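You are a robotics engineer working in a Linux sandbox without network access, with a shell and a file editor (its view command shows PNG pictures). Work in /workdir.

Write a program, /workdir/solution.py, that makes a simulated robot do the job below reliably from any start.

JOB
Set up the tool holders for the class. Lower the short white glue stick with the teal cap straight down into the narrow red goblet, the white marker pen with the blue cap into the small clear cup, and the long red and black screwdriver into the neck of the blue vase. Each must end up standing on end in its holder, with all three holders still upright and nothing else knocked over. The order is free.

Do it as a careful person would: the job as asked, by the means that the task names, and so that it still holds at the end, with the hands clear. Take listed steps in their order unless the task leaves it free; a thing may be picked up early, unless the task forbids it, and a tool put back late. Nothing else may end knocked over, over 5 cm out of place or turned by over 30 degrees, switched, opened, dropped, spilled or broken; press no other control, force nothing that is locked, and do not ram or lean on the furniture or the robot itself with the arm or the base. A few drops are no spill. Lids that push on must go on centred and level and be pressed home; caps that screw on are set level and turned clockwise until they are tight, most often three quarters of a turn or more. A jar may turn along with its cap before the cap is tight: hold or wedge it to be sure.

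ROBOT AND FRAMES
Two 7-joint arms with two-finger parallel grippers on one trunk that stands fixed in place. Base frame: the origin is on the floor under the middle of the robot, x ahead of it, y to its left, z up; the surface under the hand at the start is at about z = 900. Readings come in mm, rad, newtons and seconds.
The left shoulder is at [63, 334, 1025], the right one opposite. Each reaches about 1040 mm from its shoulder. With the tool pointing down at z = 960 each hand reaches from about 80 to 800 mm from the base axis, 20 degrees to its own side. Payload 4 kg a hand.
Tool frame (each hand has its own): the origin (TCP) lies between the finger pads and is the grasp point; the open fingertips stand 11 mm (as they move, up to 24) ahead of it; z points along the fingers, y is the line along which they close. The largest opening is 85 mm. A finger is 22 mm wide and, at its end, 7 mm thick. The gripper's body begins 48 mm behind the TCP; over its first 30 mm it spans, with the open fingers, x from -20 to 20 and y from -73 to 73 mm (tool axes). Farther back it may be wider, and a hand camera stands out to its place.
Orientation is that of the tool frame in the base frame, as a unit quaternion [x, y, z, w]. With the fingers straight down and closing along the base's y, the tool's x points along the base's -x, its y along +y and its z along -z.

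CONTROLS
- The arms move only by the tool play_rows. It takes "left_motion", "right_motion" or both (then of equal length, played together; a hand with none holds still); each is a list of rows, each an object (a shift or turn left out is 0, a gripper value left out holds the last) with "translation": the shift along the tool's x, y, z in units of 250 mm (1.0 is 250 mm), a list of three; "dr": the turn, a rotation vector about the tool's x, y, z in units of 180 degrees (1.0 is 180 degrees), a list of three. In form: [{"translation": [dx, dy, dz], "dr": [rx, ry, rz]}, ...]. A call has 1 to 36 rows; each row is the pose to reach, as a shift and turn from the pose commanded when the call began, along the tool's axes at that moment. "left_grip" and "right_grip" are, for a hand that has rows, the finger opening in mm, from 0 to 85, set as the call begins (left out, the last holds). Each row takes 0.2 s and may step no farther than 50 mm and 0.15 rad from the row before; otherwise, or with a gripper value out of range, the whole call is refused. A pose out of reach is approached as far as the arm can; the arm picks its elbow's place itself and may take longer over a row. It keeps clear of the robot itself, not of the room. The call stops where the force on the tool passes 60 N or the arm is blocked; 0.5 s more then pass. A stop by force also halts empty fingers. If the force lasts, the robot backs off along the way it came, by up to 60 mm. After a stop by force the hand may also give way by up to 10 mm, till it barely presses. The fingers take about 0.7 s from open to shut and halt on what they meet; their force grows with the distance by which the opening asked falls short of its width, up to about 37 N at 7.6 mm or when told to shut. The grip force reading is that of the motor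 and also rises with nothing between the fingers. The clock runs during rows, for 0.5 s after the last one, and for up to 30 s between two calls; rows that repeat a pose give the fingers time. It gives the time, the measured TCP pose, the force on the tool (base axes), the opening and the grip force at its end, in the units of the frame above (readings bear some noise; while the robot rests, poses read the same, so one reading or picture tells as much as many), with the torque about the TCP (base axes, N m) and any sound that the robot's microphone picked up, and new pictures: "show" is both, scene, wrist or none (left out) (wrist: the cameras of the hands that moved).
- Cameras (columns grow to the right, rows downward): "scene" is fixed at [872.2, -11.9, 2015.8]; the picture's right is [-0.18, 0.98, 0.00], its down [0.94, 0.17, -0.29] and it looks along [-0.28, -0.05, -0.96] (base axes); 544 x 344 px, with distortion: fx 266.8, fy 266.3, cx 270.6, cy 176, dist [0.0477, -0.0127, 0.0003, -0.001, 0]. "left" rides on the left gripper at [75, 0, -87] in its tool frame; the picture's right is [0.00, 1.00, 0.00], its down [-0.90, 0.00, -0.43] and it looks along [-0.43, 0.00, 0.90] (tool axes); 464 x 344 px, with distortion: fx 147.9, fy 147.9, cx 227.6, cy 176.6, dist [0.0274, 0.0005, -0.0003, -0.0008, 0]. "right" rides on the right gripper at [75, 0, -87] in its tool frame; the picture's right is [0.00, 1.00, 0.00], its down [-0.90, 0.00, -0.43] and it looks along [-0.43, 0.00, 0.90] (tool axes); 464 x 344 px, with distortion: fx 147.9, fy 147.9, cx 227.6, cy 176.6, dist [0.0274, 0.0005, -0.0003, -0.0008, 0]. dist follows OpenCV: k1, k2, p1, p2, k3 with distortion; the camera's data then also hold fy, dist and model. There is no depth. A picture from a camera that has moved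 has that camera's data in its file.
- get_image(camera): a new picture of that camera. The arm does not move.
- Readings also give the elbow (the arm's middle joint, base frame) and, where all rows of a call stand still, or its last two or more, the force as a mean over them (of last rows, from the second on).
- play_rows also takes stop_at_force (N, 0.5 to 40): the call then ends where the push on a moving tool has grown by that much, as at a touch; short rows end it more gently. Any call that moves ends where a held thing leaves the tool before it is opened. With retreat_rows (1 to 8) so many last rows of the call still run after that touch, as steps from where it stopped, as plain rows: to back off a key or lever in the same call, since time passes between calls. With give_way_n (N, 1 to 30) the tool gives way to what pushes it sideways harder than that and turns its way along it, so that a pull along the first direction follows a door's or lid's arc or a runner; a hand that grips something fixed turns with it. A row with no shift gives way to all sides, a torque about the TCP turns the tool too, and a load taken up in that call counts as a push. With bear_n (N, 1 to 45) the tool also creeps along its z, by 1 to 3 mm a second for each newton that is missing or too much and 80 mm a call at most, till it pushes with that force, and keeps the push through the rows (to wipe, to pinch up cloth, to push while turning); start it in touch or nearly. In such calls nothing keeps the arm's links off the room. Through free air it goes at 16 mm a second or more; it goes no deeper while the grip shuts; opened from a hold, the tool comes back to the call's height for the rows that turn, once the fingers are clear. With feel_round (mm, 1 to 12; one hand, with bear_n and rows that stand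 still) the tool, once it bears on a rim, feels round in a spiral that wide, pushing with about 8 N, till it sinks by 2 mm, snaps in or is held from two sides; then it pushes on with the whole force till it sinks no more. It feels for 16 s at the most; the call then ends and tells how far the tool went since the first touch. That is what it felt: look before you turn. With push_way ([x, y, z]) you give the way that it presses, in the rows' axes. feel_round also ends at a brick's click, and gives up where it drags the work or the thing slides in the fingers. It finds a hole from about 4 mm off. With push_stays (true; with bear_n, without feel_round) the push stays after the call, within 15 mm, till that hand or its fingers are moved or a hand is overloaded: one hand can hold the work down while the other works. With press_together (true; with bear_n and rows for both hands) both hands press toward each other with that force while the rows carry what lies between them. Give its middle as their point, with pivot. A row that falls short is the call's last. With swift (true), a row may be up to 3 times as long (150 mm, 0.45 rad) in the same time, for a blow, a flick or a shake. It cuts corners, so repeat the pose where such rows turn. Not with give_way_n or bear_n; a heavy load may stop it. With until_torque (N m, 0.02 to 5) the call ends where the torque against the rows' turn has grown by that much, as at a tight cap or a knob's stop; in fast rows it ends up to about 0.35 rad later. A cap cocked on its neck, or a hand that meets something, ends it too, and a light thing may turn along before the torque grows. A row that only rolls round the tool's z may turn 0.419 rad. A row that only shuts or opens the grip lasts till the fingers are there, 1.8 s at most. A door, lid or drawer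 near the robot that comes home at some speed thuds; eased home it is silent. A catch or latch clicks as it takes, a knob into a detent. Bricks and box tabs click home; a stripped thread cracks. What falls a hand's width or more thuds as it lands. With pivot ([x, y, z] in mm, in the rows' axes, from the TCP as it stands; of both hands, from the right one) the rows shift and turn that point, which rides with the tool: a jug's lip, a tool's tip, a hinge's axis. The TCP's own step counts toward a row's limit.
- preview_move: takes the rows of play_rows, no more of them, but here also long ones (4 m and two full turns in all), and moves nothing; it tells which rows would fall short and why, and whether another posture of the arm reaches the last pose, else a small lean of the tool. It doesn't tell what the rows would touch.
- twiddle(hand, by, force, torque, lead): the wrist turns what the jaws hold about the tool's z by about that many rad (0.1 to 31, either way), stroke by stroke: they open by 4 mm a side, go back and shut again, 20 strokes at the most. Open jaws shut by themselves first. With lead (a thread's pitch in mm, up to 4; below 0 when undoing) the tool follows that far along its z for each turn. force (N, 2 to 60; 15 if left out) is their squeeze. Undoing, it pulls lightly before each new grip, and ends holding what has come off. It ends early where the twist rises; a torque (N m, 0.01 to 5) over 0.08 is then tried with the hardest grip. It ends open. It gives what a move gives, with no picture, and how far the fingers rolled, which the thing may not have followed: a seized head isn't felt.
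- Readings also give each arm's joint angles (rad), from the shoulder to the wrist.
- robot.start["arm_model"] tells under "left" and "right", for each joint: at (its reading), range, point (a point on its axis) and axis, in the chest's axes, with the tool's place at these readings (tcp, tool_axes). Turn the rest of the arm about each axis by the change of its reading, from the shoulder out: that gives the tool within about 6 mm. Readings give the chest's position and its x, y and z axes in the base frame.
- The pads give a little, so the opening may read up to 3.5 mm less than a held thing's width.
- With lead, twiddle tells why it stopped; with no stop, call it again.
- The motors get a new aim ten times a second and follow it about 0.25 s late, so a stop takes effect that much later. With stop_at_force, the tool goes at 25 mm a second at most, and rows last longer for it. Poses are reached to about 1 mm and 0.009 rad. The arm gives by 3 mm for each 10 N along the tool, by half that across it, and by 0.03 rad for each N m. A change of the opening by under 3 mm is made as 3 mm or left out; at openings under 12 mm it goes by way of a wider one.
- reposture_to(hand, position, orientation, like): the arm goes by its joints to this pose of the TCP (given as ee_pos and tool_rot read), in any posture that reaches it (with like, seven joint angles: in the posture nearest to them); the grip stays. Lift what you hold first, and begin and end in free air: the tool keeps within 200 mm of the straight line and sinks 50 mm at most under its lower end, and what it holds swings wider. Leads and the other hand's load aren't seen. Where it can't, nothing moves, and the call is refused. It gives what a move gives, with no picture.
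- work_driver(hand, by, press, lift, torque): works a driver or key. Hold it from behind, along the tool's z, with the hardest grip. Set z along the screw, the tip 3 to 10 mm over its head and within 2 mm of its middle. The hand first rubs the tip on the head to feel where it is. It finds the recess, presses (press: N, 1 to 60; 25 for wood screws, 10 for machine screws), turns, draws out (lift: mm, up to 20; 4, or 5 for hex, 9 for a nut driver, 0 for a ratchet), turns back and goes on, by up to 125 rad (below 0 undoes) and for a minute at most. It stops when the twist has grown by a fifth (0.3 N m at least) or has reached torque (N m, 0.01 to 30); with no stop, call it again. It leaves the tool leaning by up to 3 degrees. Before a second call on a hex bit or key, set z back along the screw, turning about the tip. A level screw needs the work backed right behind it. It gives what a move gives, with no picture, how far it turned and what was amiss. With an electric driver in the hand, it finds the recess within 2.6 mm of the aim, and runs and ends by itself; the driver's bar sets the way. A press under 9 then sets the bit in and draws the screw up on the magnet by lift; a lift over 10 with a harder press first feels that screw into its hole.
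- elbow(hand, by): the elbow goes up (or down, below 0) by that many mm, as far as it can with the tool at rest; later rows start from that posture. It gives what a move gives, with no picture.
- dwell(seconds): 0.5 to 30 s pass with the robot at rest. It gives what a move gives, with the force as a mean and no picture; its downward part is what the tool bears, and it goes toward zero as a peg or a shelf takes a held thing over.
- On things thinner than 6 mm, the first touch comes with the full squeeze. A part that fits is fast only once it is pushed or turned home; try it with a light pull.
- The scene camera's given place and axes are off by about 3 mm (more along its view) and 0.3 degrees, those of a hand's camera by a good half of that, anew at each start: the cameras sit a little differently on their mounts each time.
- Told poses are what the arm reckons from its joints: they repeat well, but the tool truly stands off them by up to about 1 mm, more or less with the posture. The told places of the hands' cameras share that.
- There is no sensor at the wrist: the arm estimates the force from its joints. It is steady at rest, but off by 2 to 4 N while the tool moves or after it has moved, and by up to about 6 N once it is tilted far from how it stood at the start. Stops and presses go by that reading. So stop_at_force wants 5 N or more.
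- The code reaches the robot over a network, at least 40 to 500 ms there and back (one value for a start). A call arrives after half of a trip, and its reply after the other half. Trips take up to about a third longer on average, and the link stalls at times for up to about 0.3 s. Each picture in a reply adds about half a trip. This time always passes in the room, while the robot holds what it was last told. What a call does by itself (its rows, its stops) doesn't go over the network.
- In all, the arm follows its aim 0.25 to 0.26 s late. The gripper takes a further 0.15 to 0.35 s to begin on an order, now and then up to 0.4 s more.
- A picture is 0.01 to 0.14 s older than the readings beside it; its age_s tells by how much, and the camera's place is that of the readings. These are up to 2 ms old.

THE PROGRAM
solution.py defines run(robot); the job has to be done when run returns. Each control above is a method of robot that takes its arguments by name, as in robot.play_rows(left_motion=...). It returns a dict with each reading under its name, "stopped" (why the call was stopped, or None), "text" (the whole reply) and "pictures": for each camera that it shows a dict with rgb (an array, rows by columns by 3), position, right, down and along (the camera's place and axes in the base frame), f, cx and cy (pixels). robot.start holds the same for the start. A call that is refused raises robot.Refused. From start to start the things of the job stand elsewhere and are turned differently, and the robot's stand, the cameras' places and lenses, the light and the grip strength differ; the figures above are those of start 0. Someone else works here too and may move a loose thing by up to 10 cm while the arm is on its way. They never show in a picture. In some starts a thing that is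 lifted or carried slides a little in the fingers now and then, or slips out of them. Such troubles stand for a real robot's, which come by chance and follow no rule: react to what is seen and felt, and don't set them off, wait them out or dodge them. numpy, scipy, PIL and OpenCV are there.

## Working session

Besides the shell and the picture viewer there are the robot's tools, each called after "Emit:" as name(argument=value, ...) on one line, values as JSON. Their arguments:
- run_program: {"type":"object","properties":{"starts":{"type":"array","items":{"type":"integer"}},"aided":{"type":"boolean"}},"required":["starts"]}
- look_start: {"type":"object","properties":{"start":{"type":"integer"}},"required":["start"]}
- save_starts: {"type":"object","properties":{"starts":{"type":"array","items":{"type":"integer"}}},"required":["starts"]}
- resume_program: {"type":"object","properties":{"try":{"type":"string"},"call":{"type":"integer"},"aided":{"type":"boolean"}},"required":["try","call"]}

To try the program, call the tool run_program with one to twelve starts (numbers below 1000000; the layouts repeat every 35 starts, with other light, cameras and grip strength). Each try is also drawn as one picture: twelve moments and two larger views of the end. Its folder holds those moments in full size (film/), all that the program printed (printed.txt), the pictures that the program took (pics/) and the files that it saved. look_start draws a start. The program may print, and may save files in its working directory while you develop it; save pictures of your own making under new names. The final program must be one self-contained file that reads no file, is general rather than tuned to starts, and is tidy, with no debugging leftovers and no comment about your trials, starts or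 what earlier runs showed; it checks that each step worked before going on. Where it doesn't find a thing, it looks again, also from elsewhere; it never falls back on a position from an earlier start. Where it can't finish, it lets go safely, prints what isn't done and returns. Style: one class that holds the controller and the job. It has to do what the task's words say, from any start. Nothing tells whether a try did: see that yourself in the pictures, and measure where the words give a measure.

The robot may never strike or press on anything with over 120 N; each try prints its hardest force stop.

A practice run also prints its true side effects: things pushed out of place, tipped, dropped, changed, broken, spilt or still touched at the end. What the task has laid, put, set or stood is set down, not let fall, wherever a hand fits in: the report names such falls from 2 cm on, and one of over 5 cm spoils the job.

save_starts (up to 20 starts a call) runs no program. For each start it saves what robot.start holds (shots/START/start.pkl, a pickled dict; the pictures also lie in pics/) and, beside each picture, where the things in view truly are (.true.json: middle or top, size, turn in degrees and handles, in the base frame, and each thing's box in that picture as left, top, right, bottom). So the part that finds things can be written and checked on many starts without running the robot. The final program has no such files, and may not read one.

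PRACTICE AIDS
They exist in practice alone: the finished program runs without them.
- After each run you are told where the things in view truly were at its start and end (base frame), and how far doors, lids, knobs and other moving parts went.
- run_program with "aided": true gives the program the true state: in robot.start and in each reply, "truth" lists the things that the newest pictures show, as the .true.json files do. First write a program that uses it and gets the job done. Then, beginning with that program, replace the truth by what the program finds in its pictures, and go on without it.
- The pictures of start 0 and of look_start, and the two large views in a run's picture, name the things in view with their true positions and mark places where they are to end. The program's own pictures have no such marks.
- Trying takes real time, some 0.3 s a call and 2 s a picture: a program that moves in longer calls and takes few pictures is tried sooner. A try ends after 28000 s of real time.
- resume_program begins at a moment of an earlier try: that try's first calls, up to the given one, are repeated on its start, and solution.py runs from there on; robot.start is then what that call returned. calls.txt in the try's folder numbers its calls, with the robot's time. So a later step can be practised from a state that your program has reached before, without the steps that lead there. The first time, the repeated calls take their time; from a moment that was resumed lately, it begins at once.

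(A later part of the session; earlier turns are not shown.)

Emit:
run_program(starts=[16], aided=true)

```text
start 16: the program ran to its end; ended at 911 s after 453 calls; force stops 0; side effects: goblet was pushed out of place; picture: runs/015_start16/film.png
truly, at the start (base frame, mm): marker pen middle [389.0, -78.0, 909.0], turned -100.0 degrees; rinsing cup middle [492.0, 129.0, 943.0], turned -81.0 degrees; glue stick middle [711.0, -58.0, 948.0], turned 97.0 degrees; faceted goblet middle [922.0, 160.0, 961.0], turned 33.0 degrees; cross screwdriver middle [313.0, -109.0, 915.0], turned 87.0 degrees; fluted vase middle [355.0, -490.0, 977.0], turned 25.0 degrees; large printer power switch middle [470.0, 317.0, 926.0], slid to 0.0 (shut 0.0, open 9.0); gnome figurine middle [572.0, -155.0, 937.0], turned -105.0 degrees; cracked printed ball middle [538.0, 245.0, 917.0], turned 109.0 degrees; small toad figurine middle [547.0, 206.0, 909.0], turned 26.0 degrees; owl figurine middle [568.0, -101.0, 930.0], turned -80.0 degrees; penguin figurine middle [569.0, -211.0, 927.0], turned -70.0 degrees; fox figurine middle [567.0, -271.0, 925.0], turned -100.0 degrees; cracked beehive figurine middle [610.0, 150.0, 922.0], turned 52.0 degrees; large printer heat button middle [432.0, 381.0, 924.0], slid to -0.0 (shut 0.0, open 2.0); toad figurine middle [614.0, 217.0, 920.0], turned -105.0 degrees
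truly, at the end (base frame, mm): marker pen middle [491.0, 128.0, 972.0], turned 52.0 degrees; rinsing cup middle [492.0, 129.0, 943.0], turned -81.0 degrees; glue stick middle [923.0, 160.0, 989.0], turned 68.0 degrees; faceted goblet middle [922.0, 160.0, 961.0], turned -17.0 degrees; cross screwdriver middle [354.0, -486.0, 1036.0], turned 105.0 degrees; fluted vase middle [355.0, -490.0, 977.0], turned 25.0 degrees; print button middle [432.0, 353.0, 924.0], slid to -0.0 (shut 0.0, open 2.0); large printer heat button middle [432.0, 381.0, 924.0], slid to -0.0 (shut 0.0, open 2.0); large printer power switch middle [470.0, 317.0, 926.0], slid to 0.0 (shut 0.0, open 9.0); model dial middle [440.0, 526.0, 936.0], turned to 0.0 degrees (shut -45.0, open 45.0); gold build plate middle [574.0, 443.0, 982.0], turned -90.0 degrees; print bed middle [575.0, 443.0, 975.0], slid to 0.0 (shut 0.0, open 210.0); cracked printed ball middle [538.0, 245.0, 917.0], turned 109.0 degrees
truly, parts that move: large printer power switch slides from 0 (shut) to 9 (open) mm: 0 at the start, 0 to 0 on the way, 0 at the end; large printer heat button slides from 0 (shut) to 2 (open) mm: -0 at the start, -0 to -0 on the way, -0 at the end; print bed slides from 0 (shut) to 210 (open) mm: 0 at the start, 0 to 0 on the way, 0 at the end; model dial turns from -45 (shut) to 45 (open) degrees: 0 at the start, 0 to 0 on the way, 0 at the end; print button slides from 0 (shut) to 2 (open) mm: -0 at the start, -0 to -0 on the way, -0 at the end; print head slides from -110 (shut) to 115 (open) mm: 0 at the start, 0 to 0 on the way, 0 at the end; kitchen scale tare button slides from 0 (shut) to 2 (open) mm: -0 at the start, -0 to -0 on the way, -0 at the end
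  437  445 p53  Setback: the glue stick slipped out of the fingers
```

View /workdir/runs/015_start16/film.png

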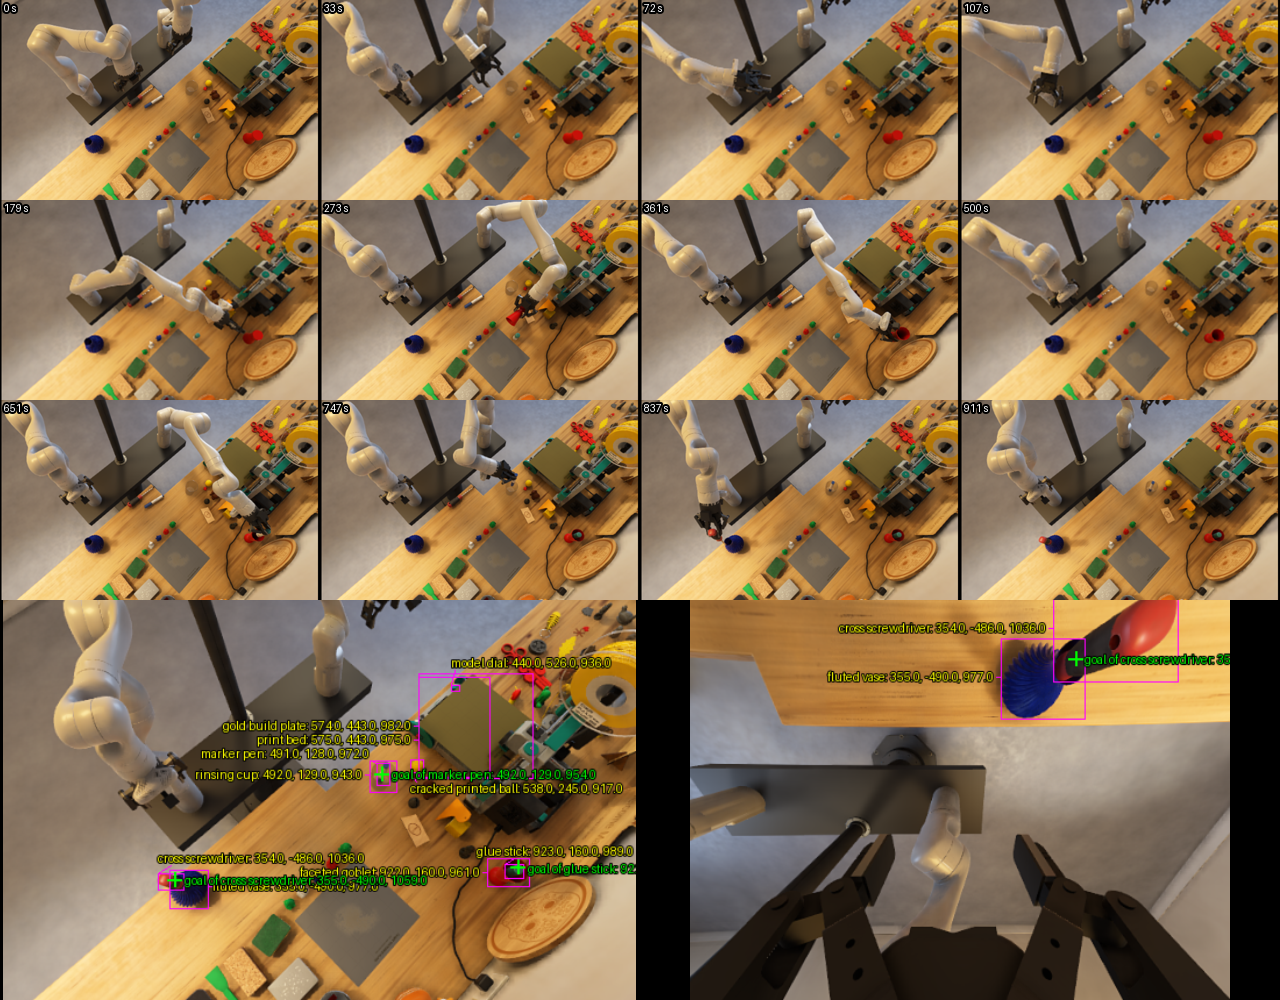

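```bash
cd /workdir && cat lg.sh; ls runs/015_start16; wc -l runs/015_start16/log.txt; grep -v -E "stays|spot|look_at|measure_grip" runs/015_start16/log.txt | cut -c1-170 | head -70; cat src/z_dev.py
```

```text
#!/bin/bash
# lg.sh RUN from to : log lines for picture numbers from..to
awk -v a=$2 -v b=$3 '{p=substr($3,2)+0; if(p>=a&&p<=b) print}' runs/$1/log.txt | cut -c12- | sed 's/truetilt/tt/; s/, /,/g; s/  */ /g' | cut -c1-${4:-150}
calls.txt
film
film.png
log.txt
pics
pics.pkl
printed.txt
solution.py
175 runs/015_start16/log.txt
   14   12 p3    find glue stick 1 [0.59, 0.53, 0.52, 0.44] at [715, -63, 948] tilt 0 ERR [4.5, -4.6, -0.0] truetilt 0
   14   12 p3    find goblet 1 [0.83, 0.69, 0.47, 0.46] at [926, 158, 961] tilt 180 ERR [4.3, -2.1, 0.0] truetilt 180
   14   13 p3    find marker 1 [0.63] at [393, -83, 909] tilt 90 ERR [4.4, -5.0, -0.1] truetilt 0
   14   13 p3    find cup 1 [0.73, 0.5, 0.48, 0.49] at [495, 124, 943] tilt 0 ERR [2.7, -5.2, -0.5] truetilt 0
   14   13 p3    find screwdriver 1 [0.67, 0.49] at [318, -118, 916] tilt 90 ERR [4.5, -9.4, 1.3] truetilt 0
   14   13 p3    find vase 1 [0.66, 0.44, 0.42, 0.33] at [360, -494, 976] tilt 0 ERR [4.9, -4.3, -0.5] truetilt 0
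   55   47 p11   mount [0.9, -0.9, -0.6]
  128  111 p26   mount [1.5, 0.9, 0.6]
  128  113 p26   find glue stick 24 [0.78, 0.42, 0.35] at [710, -57, 949] tilt 0 ERR [-1.4, 1.2, 1.0] truetilt 0
  128  117 p26   find goblet 24 [0.81, 0.62, 0.52, 0.44] at [923, 161, 961] tilt 180 ERR [0.8, 1.5, 0.2] truetilt 180
  128  120 p26   find marker 24 [0.77, 0.31] at [390, -77, 908] tilt 90 ERR [1.4, 1.3, -0.8] truetilt 0
  128  123 p26   find cup 24 [0.73, 0.56, 0.5, 0.49] at [491, 129, 943] tilt 0 ERR [-0.5, 0.4, 0.2] truetilt 0
  128  125 p26   find screwdriver 24 [0.66, 0.41, 0.23, 0.21] at [314, -112, 916] tilt 90 ERR [1.4, -2.7, 0.7] truetilt 0
  128  127 p26   find vase 24 [0.62, 0.42, 0.42] at [356, -490, 976] tilt 0 ERR [0.7, -0.3, -0.7] truetilt 0
  182  182 p28   plan goblet None
  193  192 p30   plan goblet None
  193  223 p30   plan goblet left hold 60 h24 p30 x0.9 bench [632, 93, 926] cost 13.9
  259  271 p32    grip 45.6 42.5
  261  274 p33    held 0.68/0.54 at [922, 160, 1032] tilt 180 ERR [-1.1, -0.3, 2.0] truetilt 180 moved 1.3 w 45.6
  261  274 p33    carry [[819, 117, 1112], [725, 78, 1102], [632, 39, 1008]] dq 0.9
  268  283 p34    held 0.63/0.52 at [631, 28, 999] tilt 88 ERR [-0.2, 2.6, 1.9] truetilt 87 moved 4.8 w 43.2
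  273  289 p36    held 0.66/0.46 at [632, 31, 983] tilt 87 ERR [-0.1, 2.4, 2.1] truetilt 87 moved 0.8 w 43.2
  278  294 p36    slide [632, 44, 939] off [-0.4, -1.2, 3.8] rot 0.005 F [0.3, 1.3, 6.0] q [-0.02, 0.83, -0.47, 1.18, -0.25, 1.04, -1.71]
  283  297 p36    slide [632, 43, 1013] off [-0.1, 0.3, -3.7] rot 0.002 F [1.7, 0.4, 0.1] q [-0.01, 0.77, -0.45, 1.06, -0.26, 1.19, -1.77]
  285  299 p36  advanced glue stick False
  305  318 p39   plan goblet left hold 60 h53 p55 x-0.4 bench [923, 160, 900] cost 9.4
  320  334 p41   plan goblet left hold 60 h53 p55 x-0.4 bench [923, 160, 900] cost 9.5
  343  352 p43    grip 45.6 42.7
  346  355 p44    held 0.78/0.65 at [640, 29, 1002] tilt 89 ERR [-0.3, 0.6, 0.9] truetilt 90 moved 3.3 w 45.6
  346  355 p44    carry [[691, 51, 1084], [747, 77, 1108], [803, 103, 1113], [858, 129, 1099], [914, 156, 1035]] dq 2.0
  358  370 p45    held 0.83/0.67 at [923, 158, 1031] tilt 1 ERR [-0.9, -0.6, -0.5] truetilt 1 moved 1.6 w 45.6
  361  374 p47    held 0.87/0.64 at [923, 160, 1016] tilt 0 ERR [-0.1, 0.2, -0.5] truetilt 0 moved 1.7 w 45.6
  372  384 p47  advanced glue stick False
  372  385 p47   plan glue stick left hold 89 h-12 p30 x-0.9 goblet [923, 159, 941] cost 5.8
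  389  400 p49    stowedfit 0.03/0.70 at [935, 174, 995] tilt 18 ERR [224.3, 231.8, 46.6] truetilt 0
  389  401 p49   plan glue stick left hold 89 h-12 p30 x-0.9 goblet [921, 160, 941] cost 5.7
  409  420 p51   plan glue stick left hold 89 h-12 p30 x-0.9 goblet [921, 160, 941] cost 5.4
  428  436 p53    grip 24.8 42.8
  428  438 p53    !! play_rows stopped in row 7 (left hand): the held thing left the tool; the comman [] [1.4, 1.5, -0.1] 0.0
  432  441 p53    grip 0.0 32.4
  437  445 p53  Setback: the glue stick slipped out of the fingers
  437  446 p53   plan glue stick left hold 89 h-36 p30 x-0.9 goblet [921, 160, 941] cost 5.5
  454  461 p55    stowedfit 0.04/0.69 at [903, 168, 995] tilt 25 ERR [122.0, 83.1, 81.8] truetilt 90
  454  462 p55   plan glue stick left hold 89 h-36 p30 x-0.9 goblet [922, 160, 941] cost 5.7
  479  485 p58   plan glue stick None
  479  490 p58   plan glue stick right hold 48 h23 p58 x0.5 bench [736, -2, 912] cost 15.2
  521  525 p60    grip 24.3 42.4
  524  529 p61    held 0.67/0.57 at [779, 86, 979] tilt 94 ERR [-0.8, -0.5, -1.2] truetilt 92 moved 9.3 w 24.3
  524  529 p61    carry [[759, 70, 1002], [747, 59, 1003], [735, 48, 1003], [723, 37, 1003], [712, 26, 1003], [700, 14, 1003]] dq 2.4
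  539  549 p62    held 0.84/0.54 at [705, 34, 982] tilt 91 ERR [3.5, 0.0, -0.9] truetilt 90 moved 4.1 w 24.3
  543  556 p64    held 0.85/0.59 at [702, 32, 965] tilt 91 ERR [4.0, -0.1, -1.6] truetilt 90 moved 1.0 w 24.3
  555  567 p64  advanced glue stick False
  555  568 p64   plan glue stick left hold 89 h-45 p60 x0.5 goblet [922, 160, 941] cost 7.4
  596  605 p66    stowedfit 0.03/0.75 at [936, 175, 996] tilt 17 ERR [240.1, 143.9, 83.2] truetilt 90
  596  606 p66   plan glue stick left hold 89 h-45 p60 x0.5 goblet [921, 160, 941] cost 6.7
  616  625 p68   plan glue stick left hold 89 h-42 p60 x0.5 goblet [921, 160, 941] cost 6.3
  634  642 p70    grip 25.1 43.0
  637  645 p70    slide [659, 66, 1001] off [-0.5, -0.8, -2.1] rot 0.007 F [0.4, 0.1, -0.9] q [0.33, 0.55, 0.0, 1.41, -0.3, 0.72, 0.58]
  637  646 p71    held 0.85/0.80 at [696, 30, 980] tilt 89 ERR [0.3, 0.1, 0.4] truetilt 90 moved 2.0 w 25.1
  637  646 p71    carry [[741, 32, 1072], [806, 45, 1118], [864, 78, 1152], [905, 156, 1158]] dq 1.6
  646  659 p72    held 0.64/0.80 at [923, 160, 1107] tilt 1 ERR [0.6, 1.1, 1.2] truetilt 1 moved 1.8 w 25.1
  651  666 p74    held 0.67/0.79 at [922, 159, 1084] tilt 1 ERR [1.0, 0.4, 1.1] truetilt 1 moved 1.0 w 25.1
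  666  683 p75  advanced glue stick False
  680  696 p77    stowedfit 0.77/0.63 at [916, 161, 989] tilt 7 ERR [-6.5, 0.7, -0.1] truetilt 0
  680  696 p77  advanced glue stick True
  680  697 p77   plan marker left hold 28 h-99 p50 x0.6 cup [491, 129, 1039] cost 4.9
  696  713 p79    stowedfit 0.18/0.88 at [479, 135, 966] tilt 151 ERR [90.0, 213.1, 57.5] truetilt 0
  696  714 p79   plan marker left hold 28 h-99 p50 x0.6 cup [492, 130, 1039] cost 4.9
  712  729 p81   plan marker left hold 28 h-100 p50 x0.6 cup [492, 130, 1039] cost 4.9
  732  746 p83    grip 16.7 43.0


# ---- development hooks
import pickle as _pk, time as _tm, traceback as _tb, builtins as _bi
_N={'glue stick':'glue stick','marker':'marker pen','screwdriver':'cross screwdriver','goblet':'faceted goblet','cup':'rinsing cup','vase':'fluted vase'}
_D=Record(pics=[],T={},log=[],job=None,t0=_tm.time(),extra={},fits=[])
def print(*a):
    _D.log.append('%5.0f %4.0f p%-3d '%(_D.job.reading['time'],_tm.time()-_D.t0,len(_D.pics)-1)+' '.join(map(str,a)))
def _r(x,n=0): return np.round(np.asarray(x,float),n).tolist() if n else np.round(x).astype(int).tolist()
def _err(name,pose):
    t=_D.T.get(_N[name])
    s='at %s tilt %.0f'%(_r(middle_of(name,pose)),np.degrees(np.arccos(np.clip(pose[1][2],-1,1))))
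    return s+(' ERR %s truetilt %s'%(_r(middle_of(name,pose)-t['centre'],1),t['tilt']) if t else '')
class _Rob:
    def __init__(s,r): s.r=r; s.start=r.start; s.Refused=r.Refused
    def __getattr__(s,k):
        def f(**a):
            try: r=getattr(s.r,k)(**a)
            except s.Refused as e: print('  !! REFUSED',k,e,_r(_D.job.joints(_D.job.hand),2),_r(a.get('like',0),2),_r(a.get('position',0)));raise
            if k=='get_image':
                _D.T.update({t['name']:t for t in r.get('truth',[]) if t['name'] in _N.values()})
                j=_D.job;c=a['camera']
                _D.pics.append(dict(r['pictures'][c],cam=c,T=dict(_D.T),poses=dict(j.poses),mount=j.mounts.get(c,UP*0).copy(),load=j.load and Record(**vars(j.load)),state={k:v for k,v in j.reading.items() if k not in('pictures','arm_model','truth')}))
            else:
                ex=[l for l in r['text'].split('\n') if l and not l.startswith(('time','left_','right_','chest','left joints','right joints'))]
                if r.get('stopped') or ex: print('  !!',k,(r.get('stopped') or '')[:70],[l for l in ex if not l.startswith('stopped')],r.get(_D.job.hand+'_ft_force'),r.get(_D.job.hand+'_width'))
            return r
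        return f
def _wrap(obj,k,after):
    g=obj[k] if isinstance(obj,dict) else getattr(obj,k)
    def f(*a,**kw):
        r=g(*a,**kw); after(r,*a,**kw); return r
    if isinstance(obj,dict): obj[k]=f
    else: setattr(obj,k,f)
_G=globals()
_wrap(_G,'distance_field',lambda r,p,c:_D.extra.update(points=p,closed=c))
_wrap(_G,'bare_bench',lambda r,*a:_D.extra.update(bare=r))
_wrap(_G,'fit_resting',lambda r,*a,**k:(_D.fits.append('%.2f/%.1f'%(r.score,r.sighted)),setattr(_D,'last',r)))
def _fl():
    s=' '.join(_D.fits[:5]);_D.fits.clear();return s
_wrap(_G,'fit_held',lambda r,n,*a,**k:print('  held %.2f/%.2f'%(r.score,r.sighted),_err(n,r.pose),'moved %.1f'%moved(n,a[0],r.pose),'w',_D.job.opening()))
_wrap(_G,'fit_stowed',lambda r,n,*a,**k:print('  stowedfit %.2f/%.2f'%(r.score,r.sighted),_err(n,r.pose)))
_wrap(_G,'find_resting',lambda r,n,v,*a,**k:(not a) and (print(' find',n,len(v),[round(float(f.score),2) for f in r[:4]],r and _err(n,r[0].pose)),_fl()))
_wrap(HolderJob,'spot',lambda r,s,n,v,*a,**k:print('  spot',n,r,len(v),_fl(),_err(n,s.poses[n])))
_wrap(HolderJob,'stays',lambda r,s,n,v,*a:(_tb.extract_stack()[-3].name not in('review','locate') or not r) and print('  stays',n,r,_fl(),_err(n,_D.last.pose),'moved %.1f'%moved(n,s.poses[n],_D.last.pose)) or _fl())
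_wrap(_G,'mount_error',lambda r,v:print(' mount',_r(r,1)))
_wrap(HolderJob,'find_way',lambda r,s,g:s.load and print('  carry',_r(forward(s.arms[s.hand],r)[0]),'dq %.1f'%abs(g-s.joints(s.hand)).max()))
_wrap(HolderJob,'advance',lambda r,s,*a:print('advanced',a[0],a[0] in s.done))
def _pl(r,s,n,*a,**k):
    if _tb.extract_stack()[-3].name=='plan_turning' and (r is None or r.goal.pose[1][2]**2>.9): return
    if r is None: print(' plan',n,None); return
    print(' plan',n,r.hand,'hold %d'%r.load.hold,'h%.0f p%.0f x%.1f'%(np.degrees(heading_of(r.frame[:,2])),np.degrees(np.arcsin(-np.clip(r.frame[2,2],-1,1))),r.frame[2,0]),r.goal.into,_r(r.goal.pose[0]),'cost %.1f'%r.cost)
_wrap(HolderJob,'plan',_pl)
def _sl(r,s,tcp,frame,*a,**k):
    e=s.tool()[0]-tcp
    if np.linalg.norm(e)>2: print('  slide',_r(tcp),'off',_r(e,1),'rot %.3f'%Rotation.from_matrix(s.tool()[1].T@frame).magnitude(),'F',s.reading[s.hand+'_ft_force'],'q',_r(s.joints(s.hand),2))
_wrap(HolderJob,'slide',_sl)
_wrap(HolderJob,'set_fingers',lambda r,s,o,*a,**k:o<20 and print('  grip',s.opening(),s.reading[s.hand+'_grip_force']))
def run(robot):
    j=_D.job=HolderJob(_Rob(robot));st=robot.start
    _D.T.update({t['name']:t for t in st.get('truth',[])});T0=dict(_D.T)
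    _D.pics+=[dict(p,cam=c,T=T0,poses={},load=None,state={k:v for k,v in st.items() if k not in('pictures','arm_model','truth')}) for c,p in st['pictures'].items()]
    try: j.run()
    except Exception: print('CRASH',_tb.format_exc())
    print('end')
    open('log.txt','w').write('\n'.join(_D.log)+'\n')
    _pk.dump(dict(pics=_D.pics,truth=T0,arms=j.arms,start={k:v for k,v in st.items()},**_D.extra),open('pics.pkl','wb'))
    _bi.print('\n'.join(l[:110] for l in _D.log if any(w in l for w in('Setback','CRASH','Not done','REFUSED'))))
```

Emit:
run_program(starts=[18,26,3,9,12,24], aided=true)

```text
start 18: the program ran to its end; ended at 616 s after 359 calls; force stops 0; side effects: goblet was pushed out of place; picture: runs/016_start18/film.png
truly, at the start (base frame, mm): marker pen middle [493.0, 31.0, 909.0], turned 98.0 degrees; rinsing cup middle [653.0, -17.0, 943.0], turned 157.0 degrees; glue stick middle [845.0, 45.0, 948.0], turned -102.0 degrees; faceted goblet middle [693.0, 22.0, 928.0], turned 68.0 degrees; cross screwdriver middle [423.0, -137.0, 915.0], turned -14.0 degrees; fluted vase middle [490.0, -283.0, 977.0], turned -143.0 degrees; large printer power switch middle [520.0, 317.0, 926.0], slid to 0.0 (shut 0.0, open 9.0); cracked printed ball middle [588.0, 245.0, 917.0], turned 109.0 degrees; small toad figurine middle [597.0, 206.0, 909.0], turned 26.0 degrees; gnome figurine middle [622.0, -155.0, 937.0], turned -105.0 degrees; owl figurine middle [618.0, -101.0, 930.0], turned -80.0 degrees; cracked beehive figurine middle [660.0, 150.0, 922.0], turned 52.0 degrees; penguin figurine middle [619.0, -211.0, 927.0], turned -70.0 degrees
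truly, at the end (base frame, mm): marker pen middle [654.0, -21.0, 972.0], turned -46.0 degrees; rinsing cup middle [654.0, -20.0, 943.0], turned 154.0 degrees; glue stick middle [666.0, 64.0, 989.0], turned -82.0 degrees; faceted goblet middle [665.0, 63.0, 961.0], turned 30.0 degrees; cross screwdriver middle [489.0, -280.0, 1035.0], turned 101.0 degrees; fluted vase middle [489.0, -283.0, 977.0], turned -143.0 degrees; model dial middle [490.0, 526.0, 936.0], turned to 0.0 degrees (shut -45.0, open 45.0)
truly, parts that move: large printer power switch slides from 0 (shut) to 9 (open) mm: 0 at the start, 0 to 0 on the way, 0 at the end; model dial turns from -45 (shut) to 45 (open) degrees: 0 at the start, 0 to 0 on the way, 0 at the end; large printer heat button slides from 0 (shut) to 2 (open) mm: -0 at the start, -0 to -0 on the way, -0 at the end; print bed slides from 0 (shut) to 210 (open) mm: 0 at the start, 0 to 0 on the way, 0 at the end; print button slides from 0 (shut) to 2 (open) mm: -0 at the start, -0 to -0 on the way, -0 at the end; kitchen scale tare button slides from 0 (shut) to 2 (open) mm: -0 at the start, -0 to -0 on the way, -0 at the end
  147  239 p25  Setback: there is no way to take the goblet and bring it to its place
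  341  457 p54  Setback: the marker slipped out of the fingers
  483  620 p75  Setback: the screwdriver can't be brought to its place as it is held
  504  656 p80  Setback: the screwdriver can't be brought to its place as it is held

start 26: the program ran to its end; ended at 1191 s after 702 calls; force stops 0; side effects: goblet was pushed out of place; picture: runs/016_start26/film.png
truly, at the start (base frame, mm): marker pen middle [540.0, 69.0, 909.0], turned -79.0 degrees; rinsing cup middle [435.0, -18.0, 943.0], turned 11.0 degrees; glue stick middle [789.0, -26.0, 948.0], turned 155.0 degrees; faceted goblet middle [918.0, -27.0, 929.0], turned 66.0 degrees; cross screwdriver middle [403.0, -167.0, 915.0], turned -15.0 degrees; fluted vase middle [340.0, -447.0, 977.0], turned -143.0 degrees; small toad figurine middle [547.0, 206.0, 909.0], turned 26.0 degrees; cracked printed ball middle [538.0, 245.0, 917.0], turned 109.0 degrees; large printer power switch middle [470.0, 317.0, 926.0], slid to 0.0 (shut 0.0, open 9.0); cracked beehive figurine middle [610.0, 150.0, 922.0], turned 52.0 degrees; owl figurine middle [568.0, -101.0, 930.0], turned -80.0 degrees; toad figurine middle [614.0, 217.0, 920.0], turned -105.0 degrees; gnome figurine middle [572.0, -155.0, 937.0], turned -105.0 degrees; penguin figurine middle [569.0, -211.0, 927.0], turned -70.0 degrees; fox figurine middle [567.0, -271.0, 925.0], turned -100.0 degrees
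truly, at the end (base frame, mm): marker pen middle [434.0, -17.0, 971.0], turned -15.0 degrees; rinsing cup middle [435.0, -18.0, 943.0], turned 11.0 degrees; glue stick middle [879.0, -33.0, 991.0], turned -85.0 degrees; faceted goblet middle [883.0, -30.0, 964.0], turned -25.0 degrees; cross screwdriver middle [338.0, -445.0, 1035.0], turned -48.0 degrees; fluted vase middle [340.0, -447.0, 977.0], turned -143.0 degrees; model dial middle [440.0, 526.0, 936.0], turned to 0.0 degrees (shut -45.0, open 45.0); gold build plate middle [574.0, 443.0, 982.0], turned -90.0 degrees; print bed middle [575.0, 443.0, 975.0], slid to 0.0 (shut 0.0, open 210.0); cracked printed ball middle [538.0, 245.0, 917.0], turned 109.0 degrees
truly, parts that move: large printer power switch slides from 0 (shut) to 9 (open) mm: 0 at the start, 0 to 0 on the way, 0 at the end; print bed slides from 0 (shut) to 210 (open) mm: 0 at the start, 0 to 0 on the way, 0 at the end; model dial turns from -45 (shut) to 45 (open) degrees: 0 at the start, 0 to 0 on the way, 0 at the end; print button slides from 0 (shut) to 2 (open) mm: -0 at the start, -0 to -0 on the way, -0 at the end; large printer heat button slides from 0 (shut) to 2 (open) mm: -0 at the start, -0 to -0 on the way, -0 at the end; small spray bottle trigger turns from 0 (shut) to 20 (open) degrees: -0 at the start, -0 to -0 on the way, -0 at the end; print head slides from -110 (shut) to 115 (open) mm: 0 at the start, 0 to 0 on the way, 0 at the end
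  221  360 p30  Setback: the goblet slipped out of the fingers
  377  574 p48  Setback: the goblet slipped out of the fingers
  696  977 p109   !! REFUSED reposture_to it found no way there; nothing moved [0.59, 0.83, 0.29, 1.04, 1.29, 
  711  995 p112   !! REFUSED reposture_to it found no way there; nothing moved [0.48, 0.49, 0.32, 1.62, 1.42, 
  731 1023 p117 Setback: the glue stick didn't go down into its place
  744 1036 p118 Setback: the glue stick slipped out of the fingers
 1022 1302 p159 Setback: the screwdriver slipped out of the fingers
 1066 1341 p165 Setback: the screwdriver slipped out of the fingers

start 3: the program ran to its end; ended at 395 s after 261 calls; force stops 0; side effects: none; picture: runs/016_start3/film.png
truly, at the start (base frame, mm): marker pen middle [728.0, -19.0, 909.0], turned 22.0 degrees; rinsing cup middle [391.0, -45.0, 943.0], turned 179.0 degrees; glue stick middle [738.0, 89.0, 948.0], turned -96.0 degrees; faceted goblet middle [859.0, 11.0, 961.0], turned -82.0 degrees; cross screwdriver middle [410.0, -110.0, 915.0], turned 0.0 degrees; fluted vase middle [376.0, -223.0, 977.0], turned -142.0 degrees; gnome figurine middle [572.0, -155.0, 937.0], turned -105.0 degrees; owl figurine middle [568.0, -101.0, 930.0], turned -80.0 degrees; large printer power switch middle [470.0, 317.0, 926.0], slid to 0.0 (shut 0.0, open 9.0); cracked printed ball middle [538.0, 245.0, 917.0], turned 109.0 degrees; small toad figurine middle [547.0, 206.0, 909.0], turned 26.0 degrees; penguin figurine middle [569.0, -211.0, 927.0], turned -70.0 degrees; cracked beehive figurine middle [610.0, 150.0, 922.0], turned 52.0 degrees; fox figurine middle [567.0, -271.0, 925.0], turned -100.0 degrees; large printer heat button middle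 [432.0, 381.0, 924.0], slid to -0.0 (shut 0.0, open 2.0); toad figurine middle [614.0, 217.0, 920.0], turned -105.0 degrees
truly, at the end (base frame, mm): marker pen middle [388.0, -44.0, 972.0], turned 65.0 degrees; rinsing cup middle [391.0, -45.0, 943.0], turned 179.0 degrees; glue stick middle [861.0, 10.0, 989.0], turned -116.0 degrees; faceted goblet middle [859.0, 11.0, 961.0], turned -82.0 degrees; cross screwdriver middle [374.0, -220.0, 1036.0], turned 117.0 degrees; fluted vase middle [376.0, -223.0, 977.0], turned -142.0 degrees; model dial middle [440.0, 526.0, 936.0], turned to 0.0 degrees (shut -45.0, open 45.0); gold build plate middle [574.0, 443.0, 982.0], turned -90.0 degrees; print bed middle [575.0, 443.0, 975.0], slid to 0.0 (shut 0.0, open 210.0); cracked printed ball middle [538.0, 245.0, 917.0], turned 109.0 degrees
truly, parts that move: large printer power switch slides from 0 (shut) to 9 (open) mm: 0 at the start, 0 to 0 on the way, 0 at the end; large printer heat button slides from 0 (shut) to 2 (open) mm: -0 at the start, -0 to -0 on the way, -0 at the end; print bed slides from 0 (shut) to 210 (open) mm: 0 at the start, 0 to 0 on the way, 0 at the end; model dial turns from -45 (shut) to 45 (open) degrees: 0 at the start, 0 to 0 on the way, 0 at the end; print head slides from -110 (shut) to 115 (open) mm: 0 at the start, 0 to 0 on the way, 0 at the end; print button slides from 0 (shut) to 2 (open) mm: -0 at the start, -0 to -0 on the way, -0 at the end; small spray bottle trigger turns from 0 (shut) to 20 (open) degrees: -0 at the start, -0 to -0 on the way, -0 at the end
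  227  366 p42  Setback: the marker slipped out of the fingers

start 9: the program ran to its end; ended at 387 s after 256 calls; force stops 0; side effects: none; picture: runs/016_start9/film.png
truly, at the start (base frame, mm): marker pen middle [453.0, 180.0, 909.0], turned 49.0 degrees; rinsing cup middle [190.0, 433.0, 943.0], turned -42.0 degrees; glue stick middle [505.0, 552.0, 948.0], turned -30.0 degrees; faceted goblet middle [467.0, 892.0, 961.0], turned -48.0 degrees; cross screwdriver middle [373.0, 305.0, 915.0], turned 149.0 degrees; fluted vase middle [564.0, -8.0, 977.0], turned -51.0 degrees; small toad figurine middle [241.0, 533.0, 909.0], turned 71.0 degrees; cracked beehive figurine middle [325.0, 538.0, 922.0], turned 97.0 degrees; cracked printed ball middle [207.0, 554.0, 917.0], turned 154.0 degrees; toad figurine middle [281.0, 588.0, 920.0], turned -60.0 degrees; large printer power switch middle [108.0, 557.0, 926.0], slid to 0.0 (shut 0.0, open 9.0); owl figurine middle [473.0, 330.0, 930.0], turned -35.0 degrees; plywood tile middle [405.0, 540.0, 902.0], turned -45.0 degrees; yellow filament strand middle [188.0, 791.0, 1249.0]; print button middle [56.0, 555.0, 924.0], slid to -0.0 (shut 0.0, open 2.0); plastic squeegee middle [360.0, 658.0, 946.0], turned -45.0 degrees
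truly, at the end (base frame, mm): marker pen middle [188.0, 437.0, 972.0], turned 1.0 degrees; rinsing cup middle [190.0, 433.0, 943.0], turned -42.0 degrees; glue stick middle [450.0, 916.0, 989.0], turned -32.0 degrees; faceted goblet middle [450.0, 918.0, 961.0], turned -41.0 degrees; cross screwdriver middle [562.0, -5.0, 1035.0], turned 117.0 degrees; fluted vase middle [564.0, -9.0, 977.0], turned -51.0 degrees; small toad figurine middle [241.0, 533.0, 909.0], turned 71.0 degrees; cracked printed ball middle [207.0, 554.0, 917.0], turned 154.0 degrees; cracked beehive figurine middle [325.0, 538.0, 922.0], turned 97.0 degrees; toad figurine middle [281.0, 588.0, 920.0], turned -60.0 degrees; owl figurine middle [473.0, 330.0, 930.0], turned -35.0 degrees; plywood tile middle [405.0, 540.0, 902.0], turned -45.0 degrees; gnome figurine middle [514.0, 295.0, 937.0], turned -60.0 degrees; plastic squeegee middle [360.0, 658.0, 946.0], turned -45.0 degrees; yellow filament strand middle [187.0, 791.0, 1249.0]; gold build plate middle [92.0, 719.0, 982.0], turned -45.0 degrees
truly, parts that move: large printer power switch slides from 0 (shut) to 9 (open) mm: 0 at the start, 0 to 0 on the way, 0 at the end; print button slides from 0 (shut) to 2 (open) mm: -0 at the start, -0 to -0 on the way, -0 at the end; large printer heat button slides from 0 (shut) to 2 (open) mm: -0 at the start, -0 to -0 on the way, -0 at the end; print bed slides from 0 (shut) to 210 (open) mm: 0 at the start, 0 to 0 on the way, 0 at the end; print head slides from -110 (shut) to 115 (open) mm: 0 at the start, 0 to 0 on the way, 0 at the end; model dial turns from -45 (shut) to 45 (open) degrees: 0 at the start, 0 to 0 on the way, 0 at the end; printer gantry slides from 0 (shut) to 130 (open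) mm: -0 at the start, -0.1 to -0 on the way, -0.1 at the end

start 12: the program ran to its end; ended at 425 s after 233 calls; force stops 0; side effects: none; picture: runs/016_start12/film.png
truly, at the start (base frame, mm): marker pen middle [613.0, -500.0, 909.0], turned -44.0 degrees; rinsing cup middle [372.0, -308.0, 943.0], turned 156.0 degrees; glue stick middle [682.0, -479.0, 948.0], turned -73.0 degrees; faceted goblet middle [856.0, -527.0, 961.0], turned 94.0 degrees; cross screwdriver middle [265.0, -442.0, 915.0], turned -118.0 degrees; fluted vase middle [57.0, -677.0, 977.0], turned 175.0 degrees; gnome figurine middle [365.0, -514.0, 937.0], turned -150.0 degrees; owl figurine middle [401.0, -473.0, 930.0], turned -125.0 degrees; penguin figurine middle [324.0, -551.0, 927.0], turned -115.0 degrees; fox figurine middle [281.0, -592.0, 925.0], turned -145.0 degrees; chick figurine middle [249.0, -631.0, 920.0], turned -105.0 degrees
truly, at the end (base frame, mm): marker pen middle [372.0, -305.0, 972.0], turned 156.0 degrees; rinsing cup middle [372.0, -308.0, 943.0], turned 156.0 degrees; glue stick middle [856.0, -528.0, 989.0], turned -93.0 degrees; faceted goblet middle [856.0, -527.0, 961.0], turned 94.0 degrees; cross screwdriver middle [54.0, -676.0, 1035.0], turned 153.0 degrees; fluted vase middle [57.0, -678.0, 977.0], turned 176.0 degrees; gnome figurine middle [365.0, -514.0, 937.0], turned -150.0 degrees; owl figurine middle [401.0, -473.0, 930.0], turned -125.0 degrees; penguin figurine middle [324.0, -551.0, 927.0], turned -115.0 degrees; fox figurine middle [281.0, -592.0, 925.0], turned -145.0 degrees; chick figurine middle [249.0, -631.0, 920.0], turned -105.0 degrees
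truly, parts that move: print button slides from 0 (shut) to 2 (open) mm: -0 at the start, -0 to -0 on the way, -0 at the end; large printer heat button slides from 0 (shut) to 2 (open) mm: -0 at the start, -0 to -0 on the way, -0 at the end; print bed slides from 0 (shut) to 210 (open) mm: 0 at the start, 0 to 0 on the way, 0 at the end; model dial turns from -45 (shut) to 45 (open) degrees: 0 at the start, 0 to 0 on the way, 0 at the end; large printer power switch slides from 0 (shut) to 9 (open) mm: 0 at the start, 0 to 0 on the way, 0 at the end; print head slides from -110 (shut) to 115 (open) mm: 0 at the start, 0 to 0 on the way, 0 at the end; printer gantry slides from 0 (shut) to 130 (open) mm: -0 at the start, -0 to -0 on the way, -0 at the end; kitchen scale tare button slides from 0 (shut) to 2 (open) mm: -0 at the start, -0 to -0 on the way, -0 at the end

start 24: the program ran to its end; ended at 1942 s after 1365 calls; force stops 0; side effects: screwdriver on the floor; picture: runs/016_start24/film.png
truly, at the start (base frame, mm): marker pen middle [402.0, 453.0, 909.0], turned -161.0 degrees; rinsing cup middle [214.0, 428.0, 943.0], turned -154.0 degrees; glue stick middle [534.0, 610.0, 948.0], turned -126.0 degrees; faceted goblet middle [627.0, 705.0, 961.0], turned -137.0 degrees; cross screwdriver middle [338.0, 192.0, 915.0], turned -124.0 degrees; fluted vase middle [407.0, 72.0, 977.0], turned -161.0 degrees; owl figurine middle [438.0, 366.0, 930.0], turned -35.0 degrees; cracked beehive figurine middle [290.0, 573.0, 922.0], turned 97.0 degrees; gnome figurine middle [479.0, 330.0, 937.0], turned -60.0 degrees; small toad figurine middle [206.0, 568.0, 909.0], turned 71.0 degrees; cracked printed ball middle [171.0, 589.0,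 917.0], turned 154.0 degrees; toad figurine middle [245.0, 623.0, 920.0], turned -60.0 degrees; plywood tile middle [369.0, 575.0, 902.0], turned -45.0 degrees; penguin figurine middle [516.0, 288.0, 927.0], turned -25.0 degrees; large printer power switch middle [73.0, 592.0, 926.0], slid to 0.0 (shut 0.0, open 9.0); plastic squeegee middle [325.0, 694.0, 946.0], turned -45.0 degrees
truly, at the end (base frame, mm): marker pen middle [262.0, 378.0, 972.0], turned -75.0 degrees; rinsing cup middle [263.0, 375.0, 943.0], turned -153.0 degrees; glue stick middle [626.0, 706.0, 989.0], turned -106.0 degrees; faceted goblet middle [627.0, 705.0, 961.0], turned -137.0 degrees; cross screwdriver middle [193.0, -72.0, 54.0], turned 70.0 degrees; fluted vase middle [410.0, 73.0, 977.0], turned -161.0 degrees; owl figurine middle [438.0, 366.0, 930.0], turned -35.0 degrees; small toad figurine middle [206.0, 568.0, 909.0], turned 71.0 degrees; cracked beehive figurine middle [290.0, 573.0, 922.0], turned 97.0 degrees; cracked printed ball middle [171.0, 589.0, 917.0], turned 154.0 degrees; gnome figurine middle [479.0, 330.0, 937.0], turned -60.0 degrees; toad figurine middle [245.0, 623.0, 920.0], turned -60.0 degrees; plywood tile middle [369.0, 575.0, 902.0], turned -45.0 degrees; penguin figurine middle [516.0, 288.0, 927.0], turned -25.0 degrees; plastic squeegee middle [325.0, 694.0, 946.0], turned -45.0 degrees
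truly, parts that move: large printer power switch slides from 0 (shut) to 9 (open) mm: 0 at the start, 0 to 0 on the way, 0 at the end; print button slides from 0 (shut) to 2 (open) mm: -0 at the start, -0 to -0 on the way, -0 at the end; large printer heat button slides from 0 (shut) to 2 (open) mm: -0 at the start, -0 to -0 on the way, -0 at the end; print bed slides from 0 (shut) to 210 (open) mm: 0 at the start, 0 to 0 on the way, 0 at the end; model dial turns from -45 (shut) to 45 (open) degrees: 0 at the start, 0 to 0 on the way, 0 at the end; print head slides from -110 (shut) to 115 (open) mm: 0 at the start, 0 to 0 on the way, 0 at the end; small spray bottle trigger turns from 0 (shut) to 20 (open) degrees: -0 at the start, -0 to -0 on the way, -0 at the end
  428  626 p81  Setback: the screwdriver wasn't found
  593  864 p118 Setback: the screwdriver wasn't found
  670  951 p133   !! REFUSED reposture_to it found no way there; nothing moved [0.05, -0.57, -0.16, 1.99, 0.38
  761 1075 p154 Setback: the screwdriver wasn't found
  925 1282 p191 Setback: the screwdriver wasn't found
 1000 1365 p206   !! REFUSED reposture_to it found no way there; nothing moved [-0.01, -0.56, -0.14, 1.97, 0.3
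 1086 1491 p227 Setback: the screwdriver wasn't found
 1148 1574 p242 Setback: the screwdriver wasn't found
 1210 1663 p257 Setback: the screwdriver wasn't found
 1274 1755 p272 Setback: the screwdriver wasn't found
 1331 1836 p287 Setback: the screwdriver wasn't found
 1403 1937 p303 Setback: the screwdriver wasn't found
 1463 2022 p318 Setback: the screwdriver wasn't found
 1522 2105 p333 Setback: the screwdriver wasn't found
 1580 2189 p348 Setback: the screwdriver wasn't found
 1637 2273 p363 Setback: the screwdriver wasn't found
 1699 2355 p378 Setback: the screwdriver wasn't found
 1756 2432 p393 Setback: the screwdriver wasn't found
 1822 2524 p408 Setback: the screwdriver wasn't found
 1875 2599 p423 Setback: the screwdriver wasn't found
 1937 2683 p438 Setback: the screwdriver wasn't found
 1942 2689 p439 Not done: the screwdriver wasn't seen standing in the vase
```

```bash
cd /workdir; ./lg.sh 016_start24 55 80 170
```

```text
p55 spot screwdriver True 1 0.70/1.0 at [339,195,916] tilt 90 ERR [0.6,2.7,0.9] tt 0
p56 spot screwdriver True 2 0.68/2.0 at [337,195,915] tilt 90 ERR [-0.6,3.1,-0.0] tt 0
p56 plan screwdriver left hold 160 h-124 p50 x0.6 vase [405,71,936] cost 4.2
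p57 stays screwdriver True 0.71/1.0 at [339,196,915] tilt 90 ERR [0.8,3.6,-0.4] tt 0 moved 2.1
p58 stays screwdriver True 0.65/1.0 at [339,196,915] tilt 90 ERR [1.1,3.9,-0.3] tt 0 moved 2.4
p58 grip 33.5 36.9
p59 held 0.48/0.76 at [339,199,959] tilt 58 ERR [2.0,5.5,-24.9] tt 6 moved 81.5 w 32.8
p59 carry [[388,192,1085],[398,130,1172],[408,68,1260]] dq 0.8
p60 held 0.48/0.78 at [405,71,1183] tilt 0 ERR [23.2,-8.1,-10.5] tt 59 moved 1.3 w 32.8
p60 stays vase True 0.66/0.9 at [407,72,978] tilt 0 ERR [-0.2,0.3,1.2] tt 0 moved 2.5
p62 held 0.42/0.77 at [408,70,1167] tilt 3 ERR [25.9,-8.5,-9.7] tt 59 moved 8.7 w 32.8
p62 stays vase True 0.85/0.9 at [416,68,978] tilt 0 ERR [8.6,-4.5,1.0] tt 0 moved 11.1
p62 stays vase True 0.65/0.9 at [407,72,978] tilt 0 ERR [-0.1,0.5,1.2] tt 0 moved 2.6
p63 stays vase True 0.63/0.8 at [407,72,978] tilt 0 ERR [-0.4,-0.3,1.1] tt 0 moved 1.9
p63 !! play_rows stopped in row 8 (left hand): the force on the tool changed by as much [] [0.0,1.6,-3.1] 32.4
p63 slide [410,67,1114] off [-0.6,-0.2,7.3] rot 0.001 F [0.0,1.6,-3.1] q [-0.24,0.32,-1.26,1.49,0.44,1.34,2.52]
p63 !! play_rows ['heard: thud,thud'] [-0.2,1.4,-1.9] 46.4
p63 advanced screwdriver False
p64 spot vase True 1 0.53/0.8 0.53/0.8 0.44/0.8 0.48/0.6 at [407,73,977] tilt 0 ERR [-3.0,-0.2,-0.4] tt 0
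p65 spot vase True 2 0.66/1.6 at [408,72,977] tilt 0 ERR [-1.8,-0.7,-0.0] tt 0
p65 stowedfit 0.05/1.29 at [408,67,1045] tilt 5 ERR [213.6,138.8,991.1] tt 157
p66 stowedfit 0.04/1.02 at [409,74,1029] tilt 4 ERR [215.2,146.0,974.8] tt 157
p67 stowedfit 0.06/1.23 at [406,66,1025] tilt 12 ERR [212.2,137.8,971.5] tt 157
p68 stowedfit 0.09/1.02 at [399,81,1028] tilt 3 ERR [205.4,153.3,973.9] tt 157
p68 plan screwdriver left hold 160 h-72 p60 x-0.5 vase [408,72,936] cost 2.6
p69 stays screwdriver False 0.06/1.0 at [412,67,1043] tilt 0 ERR [218.1,138.6,989.3] tt 157 moved 7.1
p69 spot screwdriver False 1 0.05/1.0 0.10/1.0 0.08/0.8 0.08/1.0 at [408,72,1043] tilt 0 ERR [213.6,144.0,989.3] tt 157
p69 spot screwdriver False 1 0.05/1.0 0.10/1.0 0.09/0.9 0.09/1.0 at [408,72,1043] tilt 0 ERR [213.6,144.0,989.3] tt 157
p70 stays screwdriver False 0.12/1.0 at [407,62,1043] tilt 0 ERR [213.3,134.4,989.3] tt 157 moved 9.6
p70 spot screwdriver False 1 0.08/1.0 at [408,72,1043] tilt 0 ERR [213.6,144.0,989.3] tt 157
p70 spot screwdriver False 2 0.06/2.0 at [408,72,1043] tilt 0 ERR [213.6,144.0,989.3] tt 157
p71 spot screwdriver False 2 0.07/2.0 0.14/2.0 0.11/2.0 0.10/2.0 at [408,72,1043] tilt 0 ERR [213.6,144.0,989.3] tt 157
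p72 stays screwdriver False 0.09/1.0 at [409,79,1043] tilt 0 ERR [215.2,150.7,989.3] tt 157 moved 6.9
p72 spot screwdriver False 1 0.08/1.0 at [408,72,1043] tilt 0 ERR [213.6,144.0,989.3] tt 157
p72 spot screwdriver False 2 0.07/2.0 at [408,72,1043] tilt 0 ERR [213.6,144.0,989.3] tt 157
p73 spot screwdriver False 3 0.08/3.0 at [408,72,1043] tilt 0 ERR [213.6,144.0,989.3] tt 157
p74 stays screwdriver False 0.07/1.0 at [403,84,1043] tilt 0 ERR [208.9,155.7,989.3] tt 157 moved 12.6
p74 spot screwdriver False 1 0.05/1.0 at [408,72,1043] tilt 0 ERR [213.6,144.0,989.3] tt 157
p74 spot screwdriver False 2 0.07/2.0 at [408,72,1043] tilt 0 ERR [213.6,144.0,989.3] tt 157
p75 spot screwdriver False 4 0.07/4.0 0.16/2.0 0.18/2.2 0.12/2.0 at [408,72,1043] tilt 0 ERR [213.6,144.0,989.3] tt 157
p76 stays screwdriver False 0.07/1.0 at [411,69,1043] tilt 0 ERR [216.6,141.4,989.3] tt 157 moved 4.0
p76 spot screwdriver False 1 0.07/1.0 at [408,72,1043] tilt 0 ERR [213.6,144.0,989.3] tt 157
p76 spot screwdriver False 2 0.06/2.0 at [408,72,1043] tilt 0 ERR [213.6,144.0,989.3] tt 157
p77 spot screwdriver False 5 0.07/5.0 0.18/2.2 0.18/2.2 0.18/2.2 at [408,72,1043] tilt 0 ERR [213.6,144.0,989.3] tt 157
p78 stays screwdriver False 0.13/1.0 at [398,65,1043] tilt 0 ERR [204.2,137.3,989.3] tt 157 moved 11.5
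p78 spot screwdriver False 1 0.06/1.0 at [408,72,1043] tilt 0 ERR [213.6,144.0,989.3] tt 157
p78 spot screwdriver False 2 0.07/2.0 at [408,72,1043] tilt 0 ERR [213.6,144.0,989.3] tt 157
p79 spot screwdriver False 6 0.06/6.0 0.20/2.1 0.18/1.9 0.18/1.9 at [408,72,1043] tilt 0 ERR [213.6,144.0,989.3] tt 157
p80 stays screwdriver False 0.12/1.0 at [412,71,1043] tilt 0 ERR [217.6,142.6,989.3] tt 157 moved 4.3
p80 spot screwdriver False 1 0.09/1.0 at [408,72,1043] tilt 0 ERR [213.6,144.0,989.3] tt 157
p80 spot screwdriver False 2 0.08/2.0 at [408,72,1043] tilt 0 ERR [213.6,144.0,989.3] tt 157
```

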